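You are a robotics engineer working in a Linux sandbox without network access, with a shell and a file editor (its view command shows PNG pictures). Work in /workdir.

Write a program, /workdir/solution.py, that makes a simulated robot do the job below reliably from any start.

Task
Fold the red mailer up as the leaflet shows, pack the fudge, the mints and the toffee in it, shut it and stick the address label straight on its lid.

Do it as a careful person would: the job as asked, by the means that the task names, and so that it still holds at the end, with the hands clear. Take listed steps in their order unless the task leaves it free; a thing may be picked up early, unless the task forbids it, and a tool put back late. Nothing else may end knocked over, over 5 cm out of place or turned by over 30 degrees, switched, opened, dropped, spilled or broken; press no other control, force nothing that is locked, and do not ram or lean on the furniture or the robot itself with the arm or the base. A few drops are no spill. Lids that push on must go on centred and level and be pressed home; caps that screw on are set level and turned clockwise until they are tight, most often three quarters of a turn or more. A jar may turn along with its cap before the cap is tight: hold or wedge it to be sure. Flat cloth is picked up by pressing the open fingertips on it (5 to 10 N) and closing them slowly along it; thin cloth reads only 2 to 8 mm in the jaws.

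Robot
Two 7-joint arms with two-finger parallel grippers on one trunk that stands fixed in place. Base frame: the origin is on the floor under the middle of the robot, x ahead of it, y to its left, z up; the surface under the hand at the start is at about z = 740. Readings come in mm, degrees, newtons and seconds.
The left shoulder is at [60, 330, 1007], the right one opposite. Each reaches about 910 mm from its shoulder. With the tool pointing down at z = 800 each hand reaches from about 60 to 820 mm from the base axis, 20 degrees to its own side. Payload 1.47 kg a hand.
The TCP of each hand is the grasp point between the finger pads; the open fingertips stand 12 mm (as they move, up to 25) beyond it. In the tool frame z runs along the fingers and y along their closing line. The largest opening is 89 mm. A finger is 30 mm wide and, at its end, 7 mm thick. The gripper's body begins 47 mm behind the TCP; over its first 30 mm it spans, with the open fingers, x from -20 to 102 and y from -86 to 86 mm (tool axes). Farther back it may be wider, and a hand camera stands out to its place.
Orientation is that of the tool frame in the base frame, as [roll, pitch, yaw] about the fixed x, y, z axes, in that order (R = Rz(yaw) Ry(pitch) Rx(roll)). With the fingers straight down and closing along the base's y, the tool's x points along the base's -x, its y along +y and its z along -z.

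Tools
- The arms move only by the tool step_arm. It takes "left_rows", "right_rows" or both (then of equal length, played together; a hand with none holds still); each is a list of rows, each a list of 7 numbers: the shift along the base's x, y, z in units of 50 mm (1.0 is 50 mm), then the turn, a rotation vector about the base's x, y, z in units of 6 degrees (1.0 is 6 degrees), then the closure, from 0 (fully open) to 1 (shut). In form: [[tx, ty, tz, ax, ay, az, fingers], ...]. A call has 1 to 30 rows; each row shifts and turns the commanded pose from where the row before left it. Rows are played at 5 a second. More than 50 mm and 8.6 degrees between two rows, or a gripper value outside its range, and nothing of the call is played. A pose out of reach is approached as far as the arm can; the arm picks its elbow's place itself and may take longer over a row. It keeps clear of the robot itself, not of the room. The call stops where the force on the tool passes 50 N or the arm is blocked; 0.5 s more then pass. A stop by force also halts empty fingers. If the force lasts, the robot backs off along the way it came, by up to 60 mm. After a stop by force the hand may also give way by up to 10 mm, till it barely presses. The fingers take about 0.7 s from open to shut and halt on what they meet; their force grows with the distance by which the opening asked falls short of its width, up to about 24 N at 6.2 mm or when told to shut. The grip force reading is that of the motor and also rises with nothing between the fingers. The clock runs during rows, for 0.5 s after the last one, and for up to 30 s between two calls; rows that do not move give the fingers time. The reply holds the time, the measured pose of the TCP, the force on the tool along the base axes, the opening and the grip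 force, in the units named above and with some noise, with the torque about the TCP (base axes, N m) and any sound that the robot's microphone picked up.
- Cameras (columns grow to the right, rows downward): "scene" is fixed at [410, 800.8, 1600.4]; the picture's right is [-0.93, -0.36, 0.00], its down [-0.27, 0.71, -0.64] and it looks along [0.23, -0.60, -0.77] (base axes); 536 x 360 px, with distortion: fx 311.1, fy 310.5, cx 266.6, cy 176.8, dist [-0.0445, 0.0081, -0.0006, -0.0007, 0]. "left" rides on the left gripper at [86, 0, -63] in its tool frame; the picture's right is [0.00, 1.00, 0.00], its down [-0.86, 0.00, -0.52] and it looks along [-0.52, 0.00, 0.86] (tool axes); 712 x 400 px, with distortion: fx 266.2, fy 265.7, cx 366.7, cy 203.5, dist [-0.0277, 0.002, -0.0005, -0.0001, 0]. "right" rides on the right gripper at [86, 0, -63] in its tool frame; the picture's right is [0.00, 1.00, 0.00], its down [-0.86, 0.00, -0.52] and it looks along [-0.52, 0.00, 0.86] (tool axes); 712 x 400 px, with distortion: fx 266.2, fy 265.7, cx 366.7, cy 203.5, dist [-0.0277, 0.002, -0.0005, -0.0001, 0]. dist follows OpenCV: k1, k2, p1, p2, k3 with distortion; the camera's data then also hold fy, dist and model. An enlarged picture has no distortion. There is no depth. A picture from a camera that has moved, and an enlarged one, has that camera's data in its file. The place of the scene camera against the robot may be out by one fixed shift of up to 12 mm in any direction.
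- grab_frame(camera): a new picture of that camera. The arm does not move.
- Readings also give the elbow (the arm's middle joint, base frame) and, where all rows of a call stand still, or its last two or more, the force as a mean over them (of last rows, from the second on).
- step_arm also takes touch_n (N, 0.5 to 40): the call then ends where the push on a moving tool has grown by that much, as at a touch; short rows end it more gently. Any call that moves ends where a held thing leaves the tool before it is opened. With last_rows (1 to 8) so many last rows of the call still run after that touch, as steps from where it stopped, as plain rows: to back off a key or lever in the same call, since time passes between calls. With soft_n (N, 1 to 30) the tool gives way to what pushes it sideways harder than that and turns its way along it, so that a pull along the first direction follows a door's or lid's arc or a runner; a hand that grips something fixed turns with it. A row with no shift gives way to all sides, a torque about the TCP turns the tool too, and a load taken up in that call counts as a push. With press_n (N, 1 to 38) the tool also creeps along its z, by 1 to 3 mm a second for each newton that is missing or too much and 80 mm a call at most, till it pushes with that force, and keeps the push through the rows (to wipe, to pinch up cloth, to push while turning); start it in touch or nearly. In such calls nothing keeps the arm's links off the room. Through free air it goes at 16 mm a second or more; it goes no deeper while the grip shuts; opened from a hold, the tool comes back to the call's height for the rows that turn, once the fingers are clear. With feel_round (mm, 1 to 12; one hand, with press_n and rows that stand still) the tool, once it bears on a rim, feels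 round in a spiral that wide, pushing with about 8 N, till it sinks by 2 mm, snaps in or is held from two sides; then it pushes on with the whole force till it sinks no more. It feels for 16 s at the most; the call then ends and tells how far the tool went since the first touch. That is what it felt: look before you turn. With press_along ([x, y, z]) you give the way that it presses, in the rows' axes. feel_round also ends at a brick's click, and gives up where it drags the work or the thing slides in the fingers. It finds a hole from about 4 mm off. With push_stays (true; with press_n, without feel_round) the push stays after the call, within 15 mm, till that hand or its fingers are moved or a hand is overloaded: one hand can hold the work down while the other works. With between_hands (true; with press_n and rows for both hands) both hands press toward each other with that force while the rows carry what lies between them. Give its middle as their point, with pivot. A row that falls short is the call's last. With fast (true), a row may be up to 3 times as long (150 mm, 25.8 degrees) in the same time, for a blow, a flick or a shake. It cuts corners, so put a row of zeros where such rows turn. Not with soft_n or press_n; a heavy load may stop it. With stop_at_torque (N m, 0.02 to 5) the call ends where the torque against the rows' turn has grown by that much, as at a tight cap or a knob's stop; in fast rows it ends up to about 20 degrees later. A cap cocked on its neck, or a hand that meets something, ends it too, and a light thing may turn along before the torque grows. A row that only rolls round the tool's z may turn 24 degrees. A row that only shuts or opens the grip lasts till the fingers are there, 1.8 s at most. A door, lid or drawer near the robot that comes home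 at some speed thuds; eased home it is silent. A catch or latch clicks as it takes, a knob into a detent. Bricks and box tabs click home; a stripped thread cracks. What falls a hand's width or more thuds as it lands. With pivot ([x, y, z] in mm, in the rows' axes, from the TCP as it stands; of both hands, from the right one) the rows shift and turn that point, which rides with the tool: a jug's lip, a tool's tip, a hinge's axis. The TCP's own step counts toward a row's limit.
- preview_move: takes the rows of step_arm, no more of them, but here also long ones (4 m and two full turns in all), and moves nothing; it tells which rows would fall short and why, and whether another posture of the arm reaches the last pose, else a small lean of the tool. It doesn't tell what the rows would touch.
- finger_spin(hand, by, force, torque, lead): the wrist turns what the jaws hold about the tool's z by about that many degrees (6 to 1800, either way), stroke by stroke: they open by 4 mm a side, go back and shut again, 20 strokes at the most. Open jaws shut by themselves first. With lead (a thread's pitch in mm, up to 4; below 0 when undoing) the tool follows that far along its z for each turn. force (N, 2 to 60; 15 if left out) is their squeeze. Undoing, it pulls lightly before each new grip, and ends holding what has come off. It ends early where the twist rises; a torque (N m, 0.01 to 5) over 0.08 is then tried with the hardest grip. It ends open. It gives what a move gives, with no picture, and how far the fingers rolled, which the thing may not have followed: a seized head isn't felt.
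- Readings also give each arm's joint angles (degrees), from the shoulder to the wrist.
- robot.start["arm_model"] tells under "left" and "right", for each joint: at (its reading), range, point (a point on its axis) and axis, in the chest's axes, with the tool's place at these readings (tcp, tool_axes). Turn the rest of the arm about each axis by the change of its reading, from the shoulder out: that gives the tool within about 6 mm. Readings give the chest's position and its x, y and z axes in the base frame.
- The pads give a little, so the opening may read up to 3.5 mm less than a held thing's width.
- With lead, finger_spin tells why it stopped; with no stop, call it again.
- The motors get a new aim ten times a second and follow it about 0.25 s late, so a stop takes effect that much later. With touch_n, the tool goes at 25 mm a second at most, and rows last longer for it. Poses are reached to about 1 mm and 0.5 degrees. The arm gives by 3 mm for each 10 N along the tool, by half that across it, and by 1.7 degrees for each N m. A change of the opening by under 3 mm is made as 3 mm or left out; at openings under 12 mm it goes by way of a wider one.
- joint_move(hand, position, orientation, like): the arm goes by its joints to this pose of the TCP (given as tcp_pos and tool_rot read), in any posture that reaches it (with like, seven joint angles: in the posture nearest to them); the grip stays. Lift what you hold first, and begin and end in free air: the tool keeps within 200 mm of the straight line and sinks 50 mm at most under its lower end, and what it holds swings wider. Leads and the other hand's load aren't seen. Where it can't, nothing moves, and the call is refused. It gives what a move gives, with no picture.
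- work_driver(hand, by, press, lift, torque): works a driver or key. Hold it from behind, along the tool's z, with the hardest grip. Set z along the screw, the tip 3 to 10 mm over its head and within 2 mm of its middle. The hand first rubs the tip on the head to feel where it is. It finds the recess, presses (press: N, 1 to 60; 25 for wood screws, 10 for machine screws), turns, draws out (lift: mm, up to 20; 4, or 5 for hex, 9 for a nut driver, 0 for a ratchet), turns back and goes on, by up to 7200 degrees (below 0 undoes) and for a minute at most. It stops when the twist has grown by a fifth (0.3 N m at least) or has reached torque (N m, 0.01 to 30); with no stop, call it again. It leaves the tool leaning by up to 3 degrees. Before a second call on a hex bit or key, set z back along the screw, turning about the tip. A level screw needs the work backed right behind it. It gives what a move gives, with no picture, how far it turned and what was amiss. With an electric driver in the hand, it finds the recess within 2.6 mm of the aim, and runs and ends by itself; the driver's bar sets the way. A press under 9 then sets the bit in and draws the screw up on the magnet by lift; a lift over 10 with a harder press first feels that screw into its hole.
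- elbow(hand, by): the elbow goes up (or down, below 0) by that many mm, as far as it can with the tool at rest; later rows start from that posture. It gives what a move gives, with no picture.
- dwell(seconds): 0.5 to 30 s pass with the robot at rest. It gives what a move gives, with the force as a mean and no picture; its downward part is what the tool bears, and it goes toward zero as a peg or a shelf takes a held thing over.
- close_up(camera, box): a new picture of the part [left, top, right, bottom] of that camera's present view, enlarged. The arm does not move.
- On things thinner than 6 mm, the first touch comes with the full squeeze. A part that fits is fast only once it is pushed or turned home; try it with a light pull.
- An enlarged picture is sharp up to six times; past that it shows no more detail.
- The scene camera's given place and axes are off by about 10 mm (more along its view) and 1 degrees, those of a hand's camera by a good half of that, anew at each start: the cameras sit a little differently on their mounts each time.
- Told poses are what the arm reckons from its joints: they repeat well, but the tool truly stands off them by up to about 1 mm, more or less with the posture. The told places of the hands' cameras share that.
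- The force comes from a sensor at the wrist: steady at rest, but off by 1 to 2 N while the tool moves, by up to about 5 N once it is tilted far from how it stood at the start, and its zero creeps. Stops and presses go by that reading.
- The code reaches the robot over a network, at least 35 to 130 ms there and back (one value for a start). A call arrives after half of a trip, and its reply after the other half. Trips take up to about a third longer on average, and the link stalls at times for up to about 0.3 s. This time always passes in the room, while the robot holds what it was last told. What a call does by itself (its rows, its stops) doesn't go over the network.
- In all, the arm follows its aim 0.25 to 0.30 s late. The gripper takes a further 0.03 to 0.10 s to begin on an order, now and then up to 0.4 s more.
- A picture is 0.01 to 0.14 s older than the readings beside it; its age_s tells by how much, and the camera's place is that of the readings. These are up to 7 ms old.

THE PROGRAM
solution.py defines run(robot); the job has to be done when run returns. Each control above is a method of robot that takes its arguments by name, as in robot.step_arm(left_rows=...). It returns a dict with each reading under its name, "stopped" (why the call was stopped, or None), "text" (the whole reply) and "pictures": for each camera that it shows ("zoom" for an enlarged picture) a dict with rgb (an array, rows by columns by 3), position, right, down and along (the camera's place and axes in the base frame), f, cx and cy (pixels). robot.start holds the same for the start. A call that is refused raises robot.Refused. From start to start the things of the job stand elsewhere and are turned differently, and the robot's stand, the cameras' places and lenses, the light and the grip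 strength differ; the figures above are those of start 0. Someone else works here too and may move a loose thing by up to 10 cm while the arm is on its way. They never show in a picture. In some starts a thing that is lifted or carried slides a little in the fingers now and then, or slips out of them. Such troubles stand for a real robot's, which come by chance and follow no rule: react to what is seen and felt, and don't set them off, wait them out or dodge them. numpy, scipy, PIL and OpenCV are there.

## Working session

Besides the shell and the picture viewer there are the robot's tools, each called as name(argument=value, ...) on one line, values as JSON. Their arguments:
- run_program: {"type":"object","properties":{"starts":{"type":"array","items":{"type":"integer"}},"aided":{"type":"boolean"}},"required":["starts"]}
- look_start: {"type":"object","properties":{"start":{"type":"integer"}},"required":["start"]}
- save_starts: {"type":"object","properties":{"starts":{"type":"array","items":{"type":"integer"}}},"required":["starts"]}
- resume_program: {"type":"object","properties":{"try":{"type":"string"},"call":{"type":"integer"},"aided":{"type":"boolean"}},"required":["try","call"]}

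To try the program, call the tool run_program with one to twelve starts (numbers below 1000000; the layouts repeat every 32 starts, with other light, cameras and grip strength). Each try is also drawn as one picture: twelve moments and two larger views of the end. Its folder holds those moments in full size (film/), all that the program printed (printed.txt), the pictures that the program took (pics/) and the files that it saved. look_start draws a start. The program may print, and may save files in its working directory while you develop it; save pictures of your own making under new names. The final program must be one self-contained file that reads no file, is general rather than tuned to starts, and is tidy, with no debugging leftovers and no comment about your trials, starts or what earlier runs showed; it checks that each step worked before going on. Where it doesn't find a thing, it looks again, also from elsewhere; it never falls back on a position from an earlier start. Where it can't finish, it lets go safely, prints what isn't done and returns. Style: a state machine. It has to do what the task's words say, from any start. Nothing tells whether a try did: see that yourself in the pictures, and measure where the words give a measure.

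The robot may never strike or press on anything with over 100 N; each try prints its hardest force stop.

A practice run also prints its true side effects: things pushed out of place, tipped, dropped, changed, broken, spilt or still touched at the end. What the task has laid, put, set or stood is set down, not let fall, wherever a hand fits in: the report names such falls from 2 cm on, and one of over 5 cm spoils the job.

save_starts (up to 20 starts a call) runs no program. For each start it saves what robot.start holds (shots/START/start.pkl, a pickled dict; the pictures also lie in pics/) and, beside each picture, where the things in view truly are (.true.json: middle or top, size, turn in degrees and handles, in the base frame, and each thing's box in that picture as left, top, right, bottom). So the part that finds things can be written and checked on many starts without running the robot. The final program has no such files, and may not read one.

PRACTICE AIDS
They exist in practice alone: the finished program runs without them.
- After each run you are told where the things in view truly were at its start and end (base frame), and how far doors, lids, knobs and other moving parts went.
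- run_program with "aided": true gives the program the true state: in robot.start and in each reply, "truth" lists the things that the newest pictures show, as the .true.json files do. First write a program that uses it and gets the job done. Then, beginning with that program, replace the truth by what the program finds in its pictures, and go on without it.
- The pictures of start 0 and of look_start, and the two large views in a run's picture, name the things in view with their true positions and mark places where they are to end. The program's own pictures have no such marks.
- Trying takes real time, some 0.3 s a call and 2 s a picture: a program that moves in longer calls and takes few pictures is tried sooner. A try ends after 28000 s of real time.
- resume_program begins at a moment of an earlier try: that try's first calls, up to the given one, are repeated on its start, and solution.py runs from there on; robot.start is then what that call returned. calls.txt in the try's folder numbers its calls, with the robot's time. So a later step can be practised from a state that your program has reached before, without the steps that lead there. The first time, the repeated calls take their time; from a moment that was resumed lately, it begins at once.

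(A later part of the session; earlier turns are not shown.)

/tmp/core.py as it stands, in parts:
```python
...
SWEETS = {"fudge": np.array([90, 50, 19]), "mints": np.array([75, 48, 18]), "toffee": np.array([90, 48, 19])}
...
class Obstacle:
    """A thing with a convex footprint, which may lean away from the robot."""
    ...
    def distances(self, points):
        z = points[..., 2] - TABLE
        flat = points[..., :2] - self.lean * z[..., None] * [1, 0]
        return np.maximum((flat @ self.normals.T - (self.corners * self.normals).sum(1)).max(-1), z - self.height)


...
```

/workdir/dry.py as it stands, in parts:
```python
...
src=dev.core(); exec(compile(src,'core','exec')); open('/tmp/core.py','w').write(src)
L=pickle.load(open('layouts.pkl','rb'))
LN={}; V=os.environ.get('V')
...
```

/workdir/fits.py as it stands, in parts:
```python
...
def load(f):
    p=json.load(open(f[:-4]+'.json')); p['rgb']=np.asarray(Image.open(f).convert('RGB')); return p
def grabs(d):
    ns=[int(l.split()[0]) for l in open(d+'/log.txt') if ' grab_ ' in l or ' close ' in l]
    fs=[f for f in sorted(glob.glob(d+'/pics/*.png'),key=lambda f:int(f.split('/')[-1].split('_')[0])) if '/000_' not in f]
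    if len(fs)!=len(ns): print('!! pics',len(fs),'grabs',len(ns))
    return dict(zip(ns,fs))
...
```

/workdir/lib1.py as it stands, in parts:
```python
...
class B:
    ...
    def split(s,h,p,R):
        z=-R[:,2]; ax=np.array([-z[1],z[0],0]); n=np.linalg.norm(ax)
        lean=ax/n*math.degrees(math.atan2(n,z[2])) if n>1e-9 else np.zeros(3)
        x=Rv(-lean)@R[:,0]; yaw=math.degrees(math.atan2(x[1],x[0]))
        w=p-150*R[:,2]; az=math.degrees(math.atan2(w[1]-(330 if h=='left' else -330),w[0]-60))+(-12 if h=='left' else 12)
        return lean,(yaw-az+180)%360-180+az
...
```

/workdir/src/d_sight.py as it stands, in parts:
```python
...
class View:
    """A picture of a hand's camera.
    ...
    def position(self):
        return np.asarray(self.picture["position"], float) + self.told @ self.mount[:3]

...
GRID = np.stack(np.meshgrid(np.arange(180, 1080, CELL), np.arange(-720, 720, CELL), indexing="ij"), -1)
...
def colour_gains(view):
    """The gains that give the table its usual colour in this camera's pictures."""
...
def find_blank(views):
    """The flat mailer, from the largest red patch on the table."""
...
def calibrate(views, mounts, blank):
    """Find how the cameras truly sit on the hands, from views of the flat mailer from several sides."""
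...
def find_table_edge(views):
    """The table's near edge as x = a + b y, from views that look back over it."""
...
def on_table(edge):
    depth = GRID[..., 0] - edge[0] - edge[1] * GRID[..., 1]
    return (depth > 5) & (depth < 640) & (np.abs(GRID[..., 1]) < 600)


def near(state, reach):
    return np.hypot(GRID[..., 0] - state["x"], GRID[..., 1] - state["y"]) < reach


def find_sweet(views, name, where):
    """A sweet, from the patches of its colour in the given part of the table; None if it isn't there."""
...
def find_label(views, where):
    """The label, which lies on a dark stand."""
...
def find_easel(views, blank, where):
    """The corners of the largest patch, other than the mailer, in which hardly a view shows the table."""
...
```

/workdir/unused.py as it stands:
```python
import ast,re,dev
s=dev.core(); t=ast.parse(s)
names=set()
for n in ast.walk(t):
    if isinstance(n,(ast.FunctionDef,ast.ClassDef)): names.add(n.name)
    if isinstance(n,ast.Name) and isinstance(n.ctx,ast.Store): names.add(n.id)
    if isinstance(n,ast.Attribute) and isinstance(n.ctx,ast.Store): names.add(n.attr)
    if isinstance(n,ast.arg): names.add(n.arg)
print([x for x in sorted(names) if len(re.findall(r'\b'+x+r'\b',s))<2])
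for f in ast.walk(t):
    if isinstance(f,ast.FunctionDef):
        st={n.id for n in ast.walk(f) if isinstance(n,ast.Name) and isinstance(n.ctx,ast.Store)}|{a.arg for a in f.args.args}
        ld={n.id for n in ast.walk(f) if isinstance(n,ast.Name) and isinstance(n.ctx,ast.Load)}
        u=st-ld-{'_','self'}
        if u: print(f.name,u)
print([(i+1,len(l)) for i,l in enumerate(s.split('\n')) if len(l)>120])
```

```bash
cd /workdir && cat > wbtest.py <<'EOF'
import sys,os
exec(open('fits.py').read())
L=pickle.load(open('layouts.pkl','rb'))
CAST=eval(os.environ.get('CAST','None'))
def ld(f):
    p=load(f)
    if CAST: p['rgb']=np.uint8(np.where(p['rgb']>252,255,np.clip(p['rgb']*np.array(CAST),0,255)))
    return p
for d in sys.argv[1:]:
    G=grabs(d); ns=sorted(G); hand=lambda n:'left' if 'left' in G[n] else 'right'; box,edge,easel,sw,lab=L[int(d.split('start')[1])%32]
    M={h:np.zeros(6) for h in HANDS}; K={hand(n):colour_gains(View(ld(G[n]),M['left'])) for n in ns[:2]}
    V=lambda n,g=True:View(ld(G[n]),M[hand(n)],K[hand(n)] if g else (1,1,1))
    vs=[V(n) for n in ns[:6]]; b,met=calibrate(vs,M,find_blank(vs)); e=find_table_edge(vs[4:]); ea=find_easel(vs,b,on_table(e))
    where=on_table(e)
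    if ea is not None: where&=Obstacle(ea,275).distances(np.dstack([GRID,np.zeros(GRID.shape[:2])]))>10
    dist=lambda a,c:round(math.hypot(a['x']-c['x'],a['y']-c['y'])) if a else None
    o=f"{d[5:].replace('_start',':')} {np.r_[K['left'][::2],K['right'][::2]].round(2).tolist()} met{met*100:.0f} b{dist(b,box)} e{e[0]-edge[0]:.0f} ea{np.abs(np.r_[ea.min(0)-easel.min(0),ea.max(0)-easel.max(0)]).max() if ea is not None else None} {[dist(find_sweet(vs,k,where),sw[k]) for k in SWEETS]} l{dist(find_label(vs,where),lab)}"
    log={int(l.split()[0]):l for l in open(d+'/log.txt')}
    for n in ns:
        if ' pack:' in log[n] and 'look' not in log[n]:
            v,w=V(n),V(n,False); c=v.position(); c=c+v.told[:,2]*(c[2]-755)/-v.told[2,2]; wh=where&near({'x':c[0],'y':c[1]},170)
            for k in SWEETS:
                a,z=find_sweet([v],k,wh),find_sweet([w],k,wh)
                if bool(a)!=bool(z) or a and dist(a,z)>4: o+=f" {n}{k[0]}:{a and (round(a['x']),round(a['y']))}/{z and (round(z['x']),round(z['y']))}".replace(', ',',')
    print(o[:330],flush=True)
EOF
R=(runs/06[346]*); (timeout 570 python3 wbtest.py ${R[@]:0:14} > /tmp/a.txt 2>&1 & timeout 570 python3 wbtest.py ${R[@]:14} > /tmp/b.txt 2>&1; wait); cat /tmp/a.txt /tmp/b.txt
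```

```text
063:10 [1.01, 0.95, 1.02, 0.95] met99 b1 e0 ea12.0 [1, 3, 1] l1
063:12 [0.99, 1.05, 1.01, 1.03] met100 b1 e0 ea40.0 [1, 2, 1] l2
063:13 [1.0, 1.07, 1.02, 1.05] met100 b1 e0 ea0.0 [2, 0, 2] l2
063:14 [1.03, 1.01, 1.03, 1.02] met100 b2 e1 ea72.0 [1, 3, 4] l4
063:17 [1.0, 1.05, 1.03, 1.02] met99 b0 e-48 ea48.0 [2, 2, 2] l1
063:18 [1.04, 0.98, 1.08, 0.97] met100 b0 e2 ea292.0 [2, 2, None] l1
063:28 [0.94, 1.03, 1.01, 0.99] met100 b1 e-1 ea4.0 [1, 2, 2] l1 271t:(495,-48)/(523,-52)
063:4 [0.97, 1.04, 1.01, 1.04] met100 b1 e0 ea20.0 [0, 1, 2] l2 278m:(424,-4)/(429,-1)
063:6 [1.05, 0.99, 1.05, 0.99] met100 b1 e2 ea40.0 [2, 1, 1] l2
063:9 [1.07, 0.99, 1.02, 1.02] met100 b1 e2 ea16.0 [2, 3, 1] l1
064:32 [1.02, 0.99, 0.97, 1.02] met100 b1 e2 ea12.0 [2, 2, 1] l1
064:35 [1.02, 1.03, 1.0, 1.03] met100 b1 e-1 ea4.0 [2, 3, 7] l1
064:39 [0.99, 1.04, 1.05, 0.98] met97 b1 e0 ea4.0 [3, 1, 3] l2
064:40 [1.04, 0.95, 1.02, 0.97] met99 b1 e0 ea60.0 [2, 1, 2] l3
064:43 [0.99, 0.98, 1.02, 0.98] met100 b1 e0 ea92.0 [1, 1, 1] l2
064:48 [1.07, 0.96, 0.98, 1.01] met99 b2 e2 ea20.0 [1, 1, 3] l2
064:51 [0.96, 1.1, 1.0, 1.09] met100 b2 e0 ea92.0 [2, 2, 2] l2
064:52 [1.13, 0.94, 1.01, 1.02] met99 b1 e-2 ea48.0 [0, 1, 4] l4 243f:(518,38)/(525,38)
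066:53 [1.02, 0.99, 1.01, 1.0] met100 b1 e0 ea68.0 [3, 1, 1] l1
066:54 [1.31, 0.88, 0.94, 1.08] met100 b1 e2 ea36.0 [1, 2, 3] l1 246f:(532,313)/(524,315) 246m:None/(452,300) 257f:(419,36)/None 267f:(417,39)/(430,37) 274t:None/(444,-449) 320m:None/(624,206) 322m:(575,156)/(607,271) 324m:None/(516,249) 326m:(579,155)/(518,340) 336m:None/(625,209) 338m:(575,157)/(600,306) 340m:(579,155)/(545,40
066:55 [1.0, 1.06, 1.01, 1.07] met100 b1 e1 ea12.0 [2, 3, 1] l2
066:56 [1.05, 0.93, 0.97, 1.02] met98 b0 e-2 ea140.0 [1, 1, 1] l2
066:57 [1.08, 0.94, 1.02, 0.94] met98 b0 e0 ea36.0 [2, 3, 2] l2
066:59 [1.04, 1.0, 1.02, 1.05] met100 b1 e-48 ea48.0 [4, 1, 1] l2
066:61 [0.99, 1.03, 1.03, 1.02] met100 b0 e0 ea8.0 [2, 2, 1] l2
066:63 [1.04, 1.01, 1.03, 0.99] met100 b1 e2 ea52.0 [1, 2, 2] l1
066:80 [1.03, 1.01, 0.99, 1.07] met100 b1 e1 ea4.0 [2, 2, 2] l1
```

```bash
cd /workdir && ls && wc -l src/* && python3 unused.py
```

```text
body.py
build.py
cal.pkl
data.py
dev.py
dry.py
ed.py
exp.sh
fitctl.py
fits.py
geo.py
kin.py
lat.py
layouts.pkl
lib0.py
lib1.py
m.py
margins.py
margins2.py
mont.py
out.sh
paths.py
pics
reach.py
runs
shots
solution.py
src
src_057
start0
summ.py
t.py
tail_dev.py
tedge.py
tplan.py
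unused.py
vis.py
wbtest.py
x_lat.py
  140 src/a_base.py
  202 src/b_motion.py
   84 src/c_model.py
  296 src/d_sight.py
  205 src/e_paths.py
  159 src/f_plan.py
  692 src/g_job.py
 1778 total
['__call__']
[]
```

```bash
cd /workdir && cat src/a_base.py src/b_motion.py src/c_model.py
```

```text
"""Fold a roll-end mailer, pack three sweets in it, shut it and label it.

Lengths are in mm and angles in degrees. The mailer has a frame of its own: u runs along its
length, v from the front wall to the back wall and z up from the table. Hand paths are written
for the right hand in that frame and are mirrored for the left one.
"""
import math
import re
from collections import Counter, namedtuple

import cv2
import numpy as np
from scipy.spatial.transform import Rotation

TABLE = 740.0
OPEN = 88.7
LEFT, RIGHT = HANDS = ("left", "right")
SIDE = {LEFT: -1, RIGHT: 1}
OTHER = {LEFT: RIGHT, RIGHT: LEFT}

Pose = namedtuple("Pose", "tip axes gap")


class Trouble(Exception):
    """A step did not go as planned."""


# ------------------------------------------------------------------ geometry

def sind(angle):
    return math.sin(math.radians(angle))


def cosd(angle):
    return math.cos(math.radians(angle))


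def wrap(angle, period=360):
    return (angle + period / 2) % period - period / 2


def ramp(x, xs, ys):
    return float(np.interp(x, xs, ys))


def turn(x=0.0, y=0.0, z=0.0):
    """The rotation with this rotation vector."""
    return cv2.Rodrigues(np.radians([x, y, z]))[0]


def turn_vector(rotation):
    return np.degrees(Rotation.from_matrix(rotation).as_rotvec())


def tool(camera, out=0.0, back=0.0):
    """Fingers down, the camera on the side at angle `camera`, the wrist leaning to +u and +v."""
    return turn(-back, out, 0) @ turn(z=camera) @ np.diag([1.0, -1, -1])


def at(u, v, z, axes, gap=0.0):
    """A pose, given by the point midway between the fingertips."""
    return Pose(np.array([u, v, z], float), axes, gap)


def shifted(pose, u=0.0, v=0.0, z=0.0, gap=None):
    return Pose(pose.tip + [u, v, z], pose.axes, pose.gap if gap is None else gap)


def swung(pose, centre, rotation):
    return Pose(centre + rotation @ (pose.tip - centre), rotation @ pose.axes, pose.gap)


def finger_reach(gap):
    """How far the fingertips stand beyond the TCP."""
    return 55 * math.sqrt(1 - ((gap - 18) / 110) ** 2) - 30.55


def tcp_of(pose):
    return pose.tip - pose.axes[:, 2] * finger_reach(pose.gap)


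def lean_and_spin(axes):
    """The tool's axes as a spin about the vertical followed by a lean."""
    x, y, z = -axes[:, 2]
    lean = np.array([-y, x, 0]) * math.degrees(math.atan2(math.hypot(x, y), z)) / max(math.hypot(x, y), 1e-9)
    camera = turn(*-lean) @ axes[:, 0]
    return lean, math.degrees(math.atan2(camera[1], camera[0]))


def steps_needed(a, b, step, twist):
    (lean_a, spin_a), (lean_b, spin_b) = lean_and_spin(a.axes), lean_and_spin(b.axes)
    angle = max(np.linalg.norm(turn_vector(b.axes @ a.axes.T)),
                1.1 * math.hypot(np.linalg.norm(lean_b - lean_a), wrap(spin_b - spin_a)))
    length = max(np.linalg.norm(b.tip - a.tip), np.linalg.norm(tcp_of(b) - tcp_of(a)))
    return max(1, math.ceil(max(length / step, angle / twist) - 1e-3))


def between(a, b, count):
    """`count` even steps from pose a to pose b."""
    (lean_a, spin_a), (lean_b, spin_b) = lean_and_spin(a.axes), lean_and_spin(b.axes)
    return [Pose(a.tip + (b.tip - a.tip) * t,
                 turn(*(lean_a + (lean_b - lean_a) * t)) @ tool(spin_a + wrap(spin_b - spin_a) * t),
                 a.gap + (b.gap - a.gap) * t) for t in np.arange(1, count + 1) / count]


def densely(poses, step=30, twist=8):
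    dense = [poses[0]]
    for pose in poses[1:]:
        dense += between(dense[-1], pose, steps_needed(dense[-1], pose, step, twist))
    return dense


class Frame:
    """A place and heading on the table."""

    def __init__(self, x, y, yaw):
        self.x, self.y, self.yaw = float(x), float(y), wrap(float(yaw))
        self.origin, self.axes = np.array([x, y, TABLE], float), turn(z=yaw)

    def world(self, points):
        return self.origin + np.asarray(points, float) @ self.axes.T

    def local(self, points):
        return (np.asarray(points, float) - self.origin) @ self.axes

    def place(self, poses, side=1):
        """Poses of this frame in the base frame; side -1 mirrors them in u."""
        if not isinstance(poses, Pose):
            return [self.place(pose, side) for pose in poses]
        axes = self.axes @ np.diag([side, 1.0, 1])
        return Pose(self.origin + axes @ poses.tip, axes @ poses.axes @ np.diag([1.0, side, 1]), poses.gap)

    def offset(self, other):
        """How far the other frame is shifted and turned from this one."""
        return math.hypot(other.x - self.x, other.y - self.y), abs(wrap(other.yaw - self.yaw))


ROOM = Frame(0, 0, -90)


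# ------------------------------------------------------------------ arms

class Arm:
    """Kinematics of one arm, worked out for many postures at once."""

    def __init__(self, start, hand):
        model, chest = start["arm_model"][hand], np.array(start["chest position"])
        self.side = SIDE[hand]
        self.zero = np.array(model["at"])
        self.low, self.high = np.array(model["range"], float).T
        self.points = np.array(model["point"]) + chest
        self.axes = np.array(model["axis"]) / np.linalg.norm(model["axis"], axis=1)[:, None]
        self.cross = np.array([np.cross(np.eye(3), axis) for axis in self.axes])
        self.tcp, self.tool = np.array(model["tcp"]) + chest, np.array(model["tool_axes"]).T

    def forward(self, joints):
        """TCP, tool axes, joint points and joint axes of each posture."""
        angles = np.radians(joints - self.zero)[..., None, None]
        turns = np.eye(3) + np.sin(angles) * self.cross + (1 - np.cos(angles)) * (self.cross @ self.cross)
        rotation, shift = np.tile(np.eye(3), (len(joints), 1, 1)), np.zeros((len(joints), 3))
        points, axes = [], []
        for k, (point, axis) in enumerate(zip(self.points, self.axes)):
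            points.append(rotation @ point + shift)
            axes.append(rotation @ axis)
            rotation = rotation @ turns[:, k]
            shift = points[-1] - rotation @ point
        return rotation @ self.tcp + shift, rotation @ self.tool, np.stack(points, 1), np.stack(axes, 1)

    def step(self, joints, pose, pull=None):
        """The smallest joint step towards a pose, as the arm's own controller takes it."""
        tcp, axes, points, joint_axes = self.forward(joints)
        jacobian = np.concatenate([np.cross(joint_axes, tcp[:, None] - points), 200 * joint_axes], 2)
        error = np.hstack([tcp_of(pose) - tcp,
                           200 * Rotation.from_matrix(pose.axes @ axes.transpose(0, 2, 1)).as_rotvec()])
        rows = jacobian.transpose(0, 2, 1)
        inverse = jacobian @ np.linalg.inv(rows @ jacobian + 25 * np.eye(6))
        change = np.degrees(inverse @ error[..., None])
        if pull is not None:
            change += (np.eye(7) - inverse @ rows) @ pull[..., None]
        change = change[..., 0] / np.maximum(1, np.abs(change).max(1) / 15)
        return np.clip(joints + change, self.low, self.high), np.linalg.norm(error, axis=1), points

    def postures(self, pose):
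        """Postures for a pose, with the elbow from upright to far out and the hand rolled either way."""
        likes = np.array([[20 - 0.9 * swing, -10 + 0.3 * swing, swing, 120, 0, 60, roll]
                          for swing in (-150, -125, -105, -85, -60, -30, 0, 25) for roll in (-110, 110)], float)
        joints = likes
        for k in range(45):
            joints, _, _ = self.step(joints, pose, 0.3 * (likes - joints) * [1, 1, 1, 0, 0, 0, 0] if k < 35 else None)
        return joints

    def margins(self, joints, poses):
        """For each posture, how far it keeps from any limit while the tool follows the poses."""
        worst = np.full(len(joints), 30.0)
        for pose in densely(poses, 35, 7):
            for _ in range(3):
                joints, error, points = self.step(joints, pose)
            elbow = points[:, 3]
            worst = np.min([worst, (joints - self.low).min(1), (self.high - joints).min(1),
                            2 * (175 - joints[:, 3]), joints[:, 3] - 25, 12 + np.abs(joints[:, 5]), 40 - 30 * error,
                            (-self.side * elbow[:, 1] - 110) / 3, (elbow[:, 2] - TABLE - 170) / 3], 0)
        return worst


def home_pose(hand, like, spin=0):
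    """A pose in free air on the hand's own side, spun about as the given one."""
    return Pose(np.array([390, -260 * SIDE[hand], TABLE + 320]), tool(lean_and_spin(like.axes)[1] + spin), like.gap)


def over(start, end, high):
    """The way up to this height above the table, across and down again."""
    return [shifted(pose, z=max(0, TABLE + high - pose.tip[2])) for pose in (start, end)] + [end]


class Hands:
    """Moves both hands through poses and keeps track of what was commanded."""

    def __init__(self, robot):
        self.robot, self.reading = robot, robot.start
        self.arms = {hand: Arm(robot.start, hand) for hand in HANDS}
        self.aim = {hand: self.measured(hand) for hand in HANDS}
        self.heard = ""

    def gap(self, hand):
        return min(OPEN, max(0.0, self.reading[hand + "_finger_gap"]))

    def force(self, hand):
        return np.array(self.reading.get(hand + "_mean force", self.reading[hand + "_force"]), float)

    def joints(self, hand):
        return np.array([self.reading[hand + "_joint angles"]], float)

    def measured(self, hand, gap=None):
        axes = Rotation.from_euler("xyz", self.reading[hand + "_tool_rot"], degrees=True).as_matrix()
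        gap = self.gap(hand) if gap is None else gap
        return Pose(np.array(self.reading[hand + "_tcp_pos"]) + axes[:, 2] * finger_reach(gap), axes, gap)

    def shortfall(self):
        """By how many mm or degrees the last move missed a pose that was out of reach."""
        misses = re.findall(r"short by ([\d.]+) mm and ([\d.]+) deg", self.reading["text"])
        return max((float(miss) for pair in misses for miss in pair), default=0.0)

    def resync(self, hand):
        """Take the aim from the readings, allowing for how the arm gives under load."""
        pose = self.measured(hand, self.aim[hand].gap)
        load = pose.axes.T @ self.force(hand)
        give = pose.axes @ (load * [0.15, 0.15, 0.33]) if np.linalg.norm(load) > 2.5 else 0
        self.aim[hand] = pose._replace(tip=pose.tip - give)

    def move(self, ways, step=45, twist=8.4, wait=0, carrying=False, exact=True, **options):
        """Take each hand through its poses, in step with the other.

        True if a touch, or the loss of what is carried, ended the move early.
        """
        ways = {hand: [way] if isinstance(way, Pose) else list(way) for hand, way in ways.items()}
        length = max(map(len, ways.values())) + wait
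        ways = {hand: way + way[-1:] * (length - len(way)) for hand, way in ways.items()}
        while any(ways.values()):
            paths = {hand: [self.aim[hand]] for hand in ways}
            for poses in zip(*ways.values()):
                legs = [(path[-1], pose) for path, pose in zip(paths.values(), poses)]
                count = max(steps_needed(*leg, step, twist) for leg in legs)
                for path, leg in zip(paths.values(), legs):
                    path += between(*leg, count)
            done, touched = self.play({hand: path[1:31] for hand, path in paths.items()}, options)
            if exact and self.shortfall() > 4:
                raise Trouble("a pose is out of reach")
            if touched or carrying and "left the tool" in self.reading["text"]:
                return True
            ways = {hand: path[done + 1:] for hand, path in paths.items()}
        return False

    def play(self, paths, options):
        """One call of step_arm. Tells how many of the poses are behind it and whether a touch ended it."""
        rows = {hand + "_rows": [[*((tcp_of(b) - tcp_of(a)) / 50).tolist(),
                                  *(turn_vector(b.axes @ a.axes.T) / 6).tolist(),
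                                  min(1.0, max(0.0, 1 - float(b.gap) / OPEN))]
                                 for a, b in zip([self.aim[hand]] + path, path)] for hand, path in paths.items()}
        self.reading = self.robot.step_arm(**rows, **options)
        text, stopped = self.reading["text"], self.reading["stopped"]
        self.heard += " ".join(re.findall(r"heard: (.*)", text))
        row = re.search(r"stopped in row (\d+)", text)
        done = int(row.group(1)) - 1 if row else len(next(iter(paths.values())))
        for hand, path in paths.items():
            self.aim[hand] = path[min(done, len(path) - 1)]
            if stopped or self.shortfall() or "press_n" in options:
                self.resync(hand)
        if not stopped or "left the tool" in text:
            return done, False
        if "touch_n" in options:
            return done, True
        raise Trouble("an arm was stopped: " + str(stopped))

    def by(self, hand, x=0.0, y=0.0, z=0.0, gap=None):
        return shifted(self.aim[hand], x, y, z, gap)

    def jaws(self, hand, gap, wait=1):
        self.move({hand: self.by(hand, gap=gap)}, wait=wait)

    def press(self, hand, force, stay=False, rows=6):
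        """Push straight down; with `stay` the push lasts until that hand moves again."""
        self.move({hand: self.aim[hand]}, wait=rows, press_n=force, press_along=[0, 0, -1],
                  **({"push_stays": True} if stay else {}))

    def ease(self, hand, poses):
        """How far the arm keeps from its limits along the poses, in the posture that suits them best."""
        arm, home = self.arms[hand], home_pose(hand, poses[0])
        return arm.margins(arm.postures(home), [home] + over(home, poses[0], 130) + poses).max()

    def bring(self, plans, high=130):
        """Lift each hand to this height and take it to the first of its poses, in a posture fit for them all."""
        ways = {}
        for hand, poses in plans.items():
            arm, way = self.arms[hand], over(self.aim[hand], poses[0], high)
            margin = arm.margins(self.joints(hand), [self.aim[hand]] + way + poses)[0]
            if margin < 8:
                home = home_pose(hand, poses[0])._replace(gap=self.aim[hand].gap)
                joints = arm.postures(home)
                margins = arm.margins(joints, [home] + over(home, poses[0], high) + poses)
                if margins.max() > margin + 2:
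                    out = max(([way[0], home_pose(hand, self.aim[hand], spin)] for spin in (0, 35, -35)),
                              key=lambda out: min(8, arm.margins(self.joints(hand), out)[0]))
                    self.move({hand: out}, exact=False)
                    self.repose(hand, home, joints[margins.argmax()])
                    way = over(home, poses[0], high)
            ways[hand] = way
        self.move(ways, wait=1, exact=False)
        if self.shortfall():
            self.move({hand: way[-1] for hand, way in ways.items()}, wait=1)
        for hand in ways:
            self.resync(hand)

    def repose(self, hand, pose, joints):
        self.reading = self.robot.joint_move(
            hand=hand, position=tcp_of(pose).tolist(), like=joints.tolist(),
            orientation=Rotation.from_matrix(pose.axes).as_euler("xyz", degrees=True).tolist())
        self.aim[hand] = pose
        self.resync(hand)
        if self.reading["stopped"]:
            raise Trouble("an arm was stopped: " + str(self.reading["stopped"]))


# ------------------------------------------------------------------ shapes of the things

CARD = 2.7
SWEETS = {"fudge": np.array([90, 50, 19]), "mints": np.array([75, 48, 18]), "toffee": np.array([90, 48, 19])}
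LABEL, LABEL_HEIGHT, STAND = (64, 92), 70.0, np.array([92, 104, 72])

Face = namedtuple("Face", "rim skin")


def outline(corners, mirrored=True):
    """Points a few mm apart round a polygon; of a mirrored one only a half is given."""
    corners = np.array(corners + ([(-a, b) for a, b in corners[::-1]] if mirrored else []), float)
    return np.vstack([np.linspace(a, b, max(1, int(np.linalg.norm(b - a) / 6)), endpoint=False)
                      for a, b in zip(corners, np.roll(corners, -1, 0))])


# Each panel's outline is given along its crease and away from it.
OUTLINES = {
    "base": outline([(103.2, -59), (103.2, 59)]),
    "front": outline([(99.8, 0), (99.8, 57.8), (11.5, 57.8), (8, 51), (3, 47.8)]),
    "back": outline([(99.8, 0), (99.8, 58.3)]),
    "lid": outline([(91.5, 0), (91.5, 114.3)]),
    "flap": outline([(87, 0), (87, 33), (83, 43), (75, 49.5), (66, 51.5)]),
    "ear": outline([(3, 0), (56, 0), (53.5, 31), (40, 54.7), (3, 54.7)], False),
    "wing": outline([(1.5, 0), (8, 16), (17, 26.5), (27.5, 35.3), (52, 48.7), (91, 48.7), (108, 0)], False),
    "outer": outline([(60, 0), (60, 58)]),
    "top": outline([(56.5, 0), (56.5, 6.8)]),
    "inner": outline([(55.8, 0), (53, 56.3)]),
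}
CREASES = ["front", "back", "lid", "flap"] + [f"{hand} {part}" for hand in HANDS for part in (
    "front ear", "back ear", "wing", "outer", "top", "inner")]
LATCHED = (90.0, 86.0, 94.0)


def side_wall(hand, outer, top, inner):
    return {f"{hand} outer": outer, f"{hand} top": top, f"{hand} inner": inner}


def frame_of(state):
    return Frame(state["x"], state["y"], state["yaw"])


def mailer_faces(state):
    """The mailer's panels, for its place and the angles of its creases."""
    frame, faces = frame_of(state), []
    length, depth, up = frame.axes.T

    def panel(crease, kind, origin, along, away, normal):
        c, s = cosd(state.get(crease, 0)), sind(state.get(crease, 0))
        away, normal = c * away + s * normal, c * normal - s * away
        faces.append(Face(origin + OUTLINES[kind] @ [along, away], normal * CARD / 2))
        return origin, away, normal

    middle = frame.origin + up * CARD / 2
    panel("base", "base", middle, length, depth, up)
    front = panel("front", "front", middle - 59 * depth, length, -depth, up)
    back = panel("back", "back", middle + 59 * depth, length, depth, up)
    lid = panel("lid", "lid", back[0] + 58.3 * back[1], length, *back[1:])
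    panel("flap", "flap", lid[0] + 114.3 * lid[1], length, *lid[1:])
    for hand in HANDS:
        out = SIDE[hand] * length
        for part, kind, (origin, away, normal), half in (
                ("front ear", "ear", front, 99.8), ("back ear", "ear", back, 99.8), ("wing", "wing", lid, 91.5)):
            panel(f"{hand} {part}", kind, origin + half * out, away, out, normal)
        link = middle, out, up
        for kind, width in (("outer", 103.2), ("top", 58), ("inner", 6.8)):
            link = panel(f"{hand} {kind}", kind, link[0] + width * link[1], depth, *link[1:])
    return faces


def block_faces(state, size):
    """The faces of a block that stands on the table."""
    frame = frame_of(state)
    low = np.array([(-1, -1, 0), (1, -1, 0), (1, 1, 0), (-1, 1, 0)]) * size / 2
    high = low + [0, 0, size[2]]
    sides = [[low[k - 1], low[k], high[k], high[k - 1]] for k in range(4)]
    return [Face(frame.world(rim), np.zeros(3)) for rim in [high] + sides]


def label_faces(state):
    rim = outline([(LABEL[0] / 2, -LABEL[1] / 2), (LABEL[0] / 2, LABEL[1] / 2)])
    return [Face(frame_of(state).world(np.c_[rim, np.full(len(rim), state["z"])]), np.zeros(3))]
```

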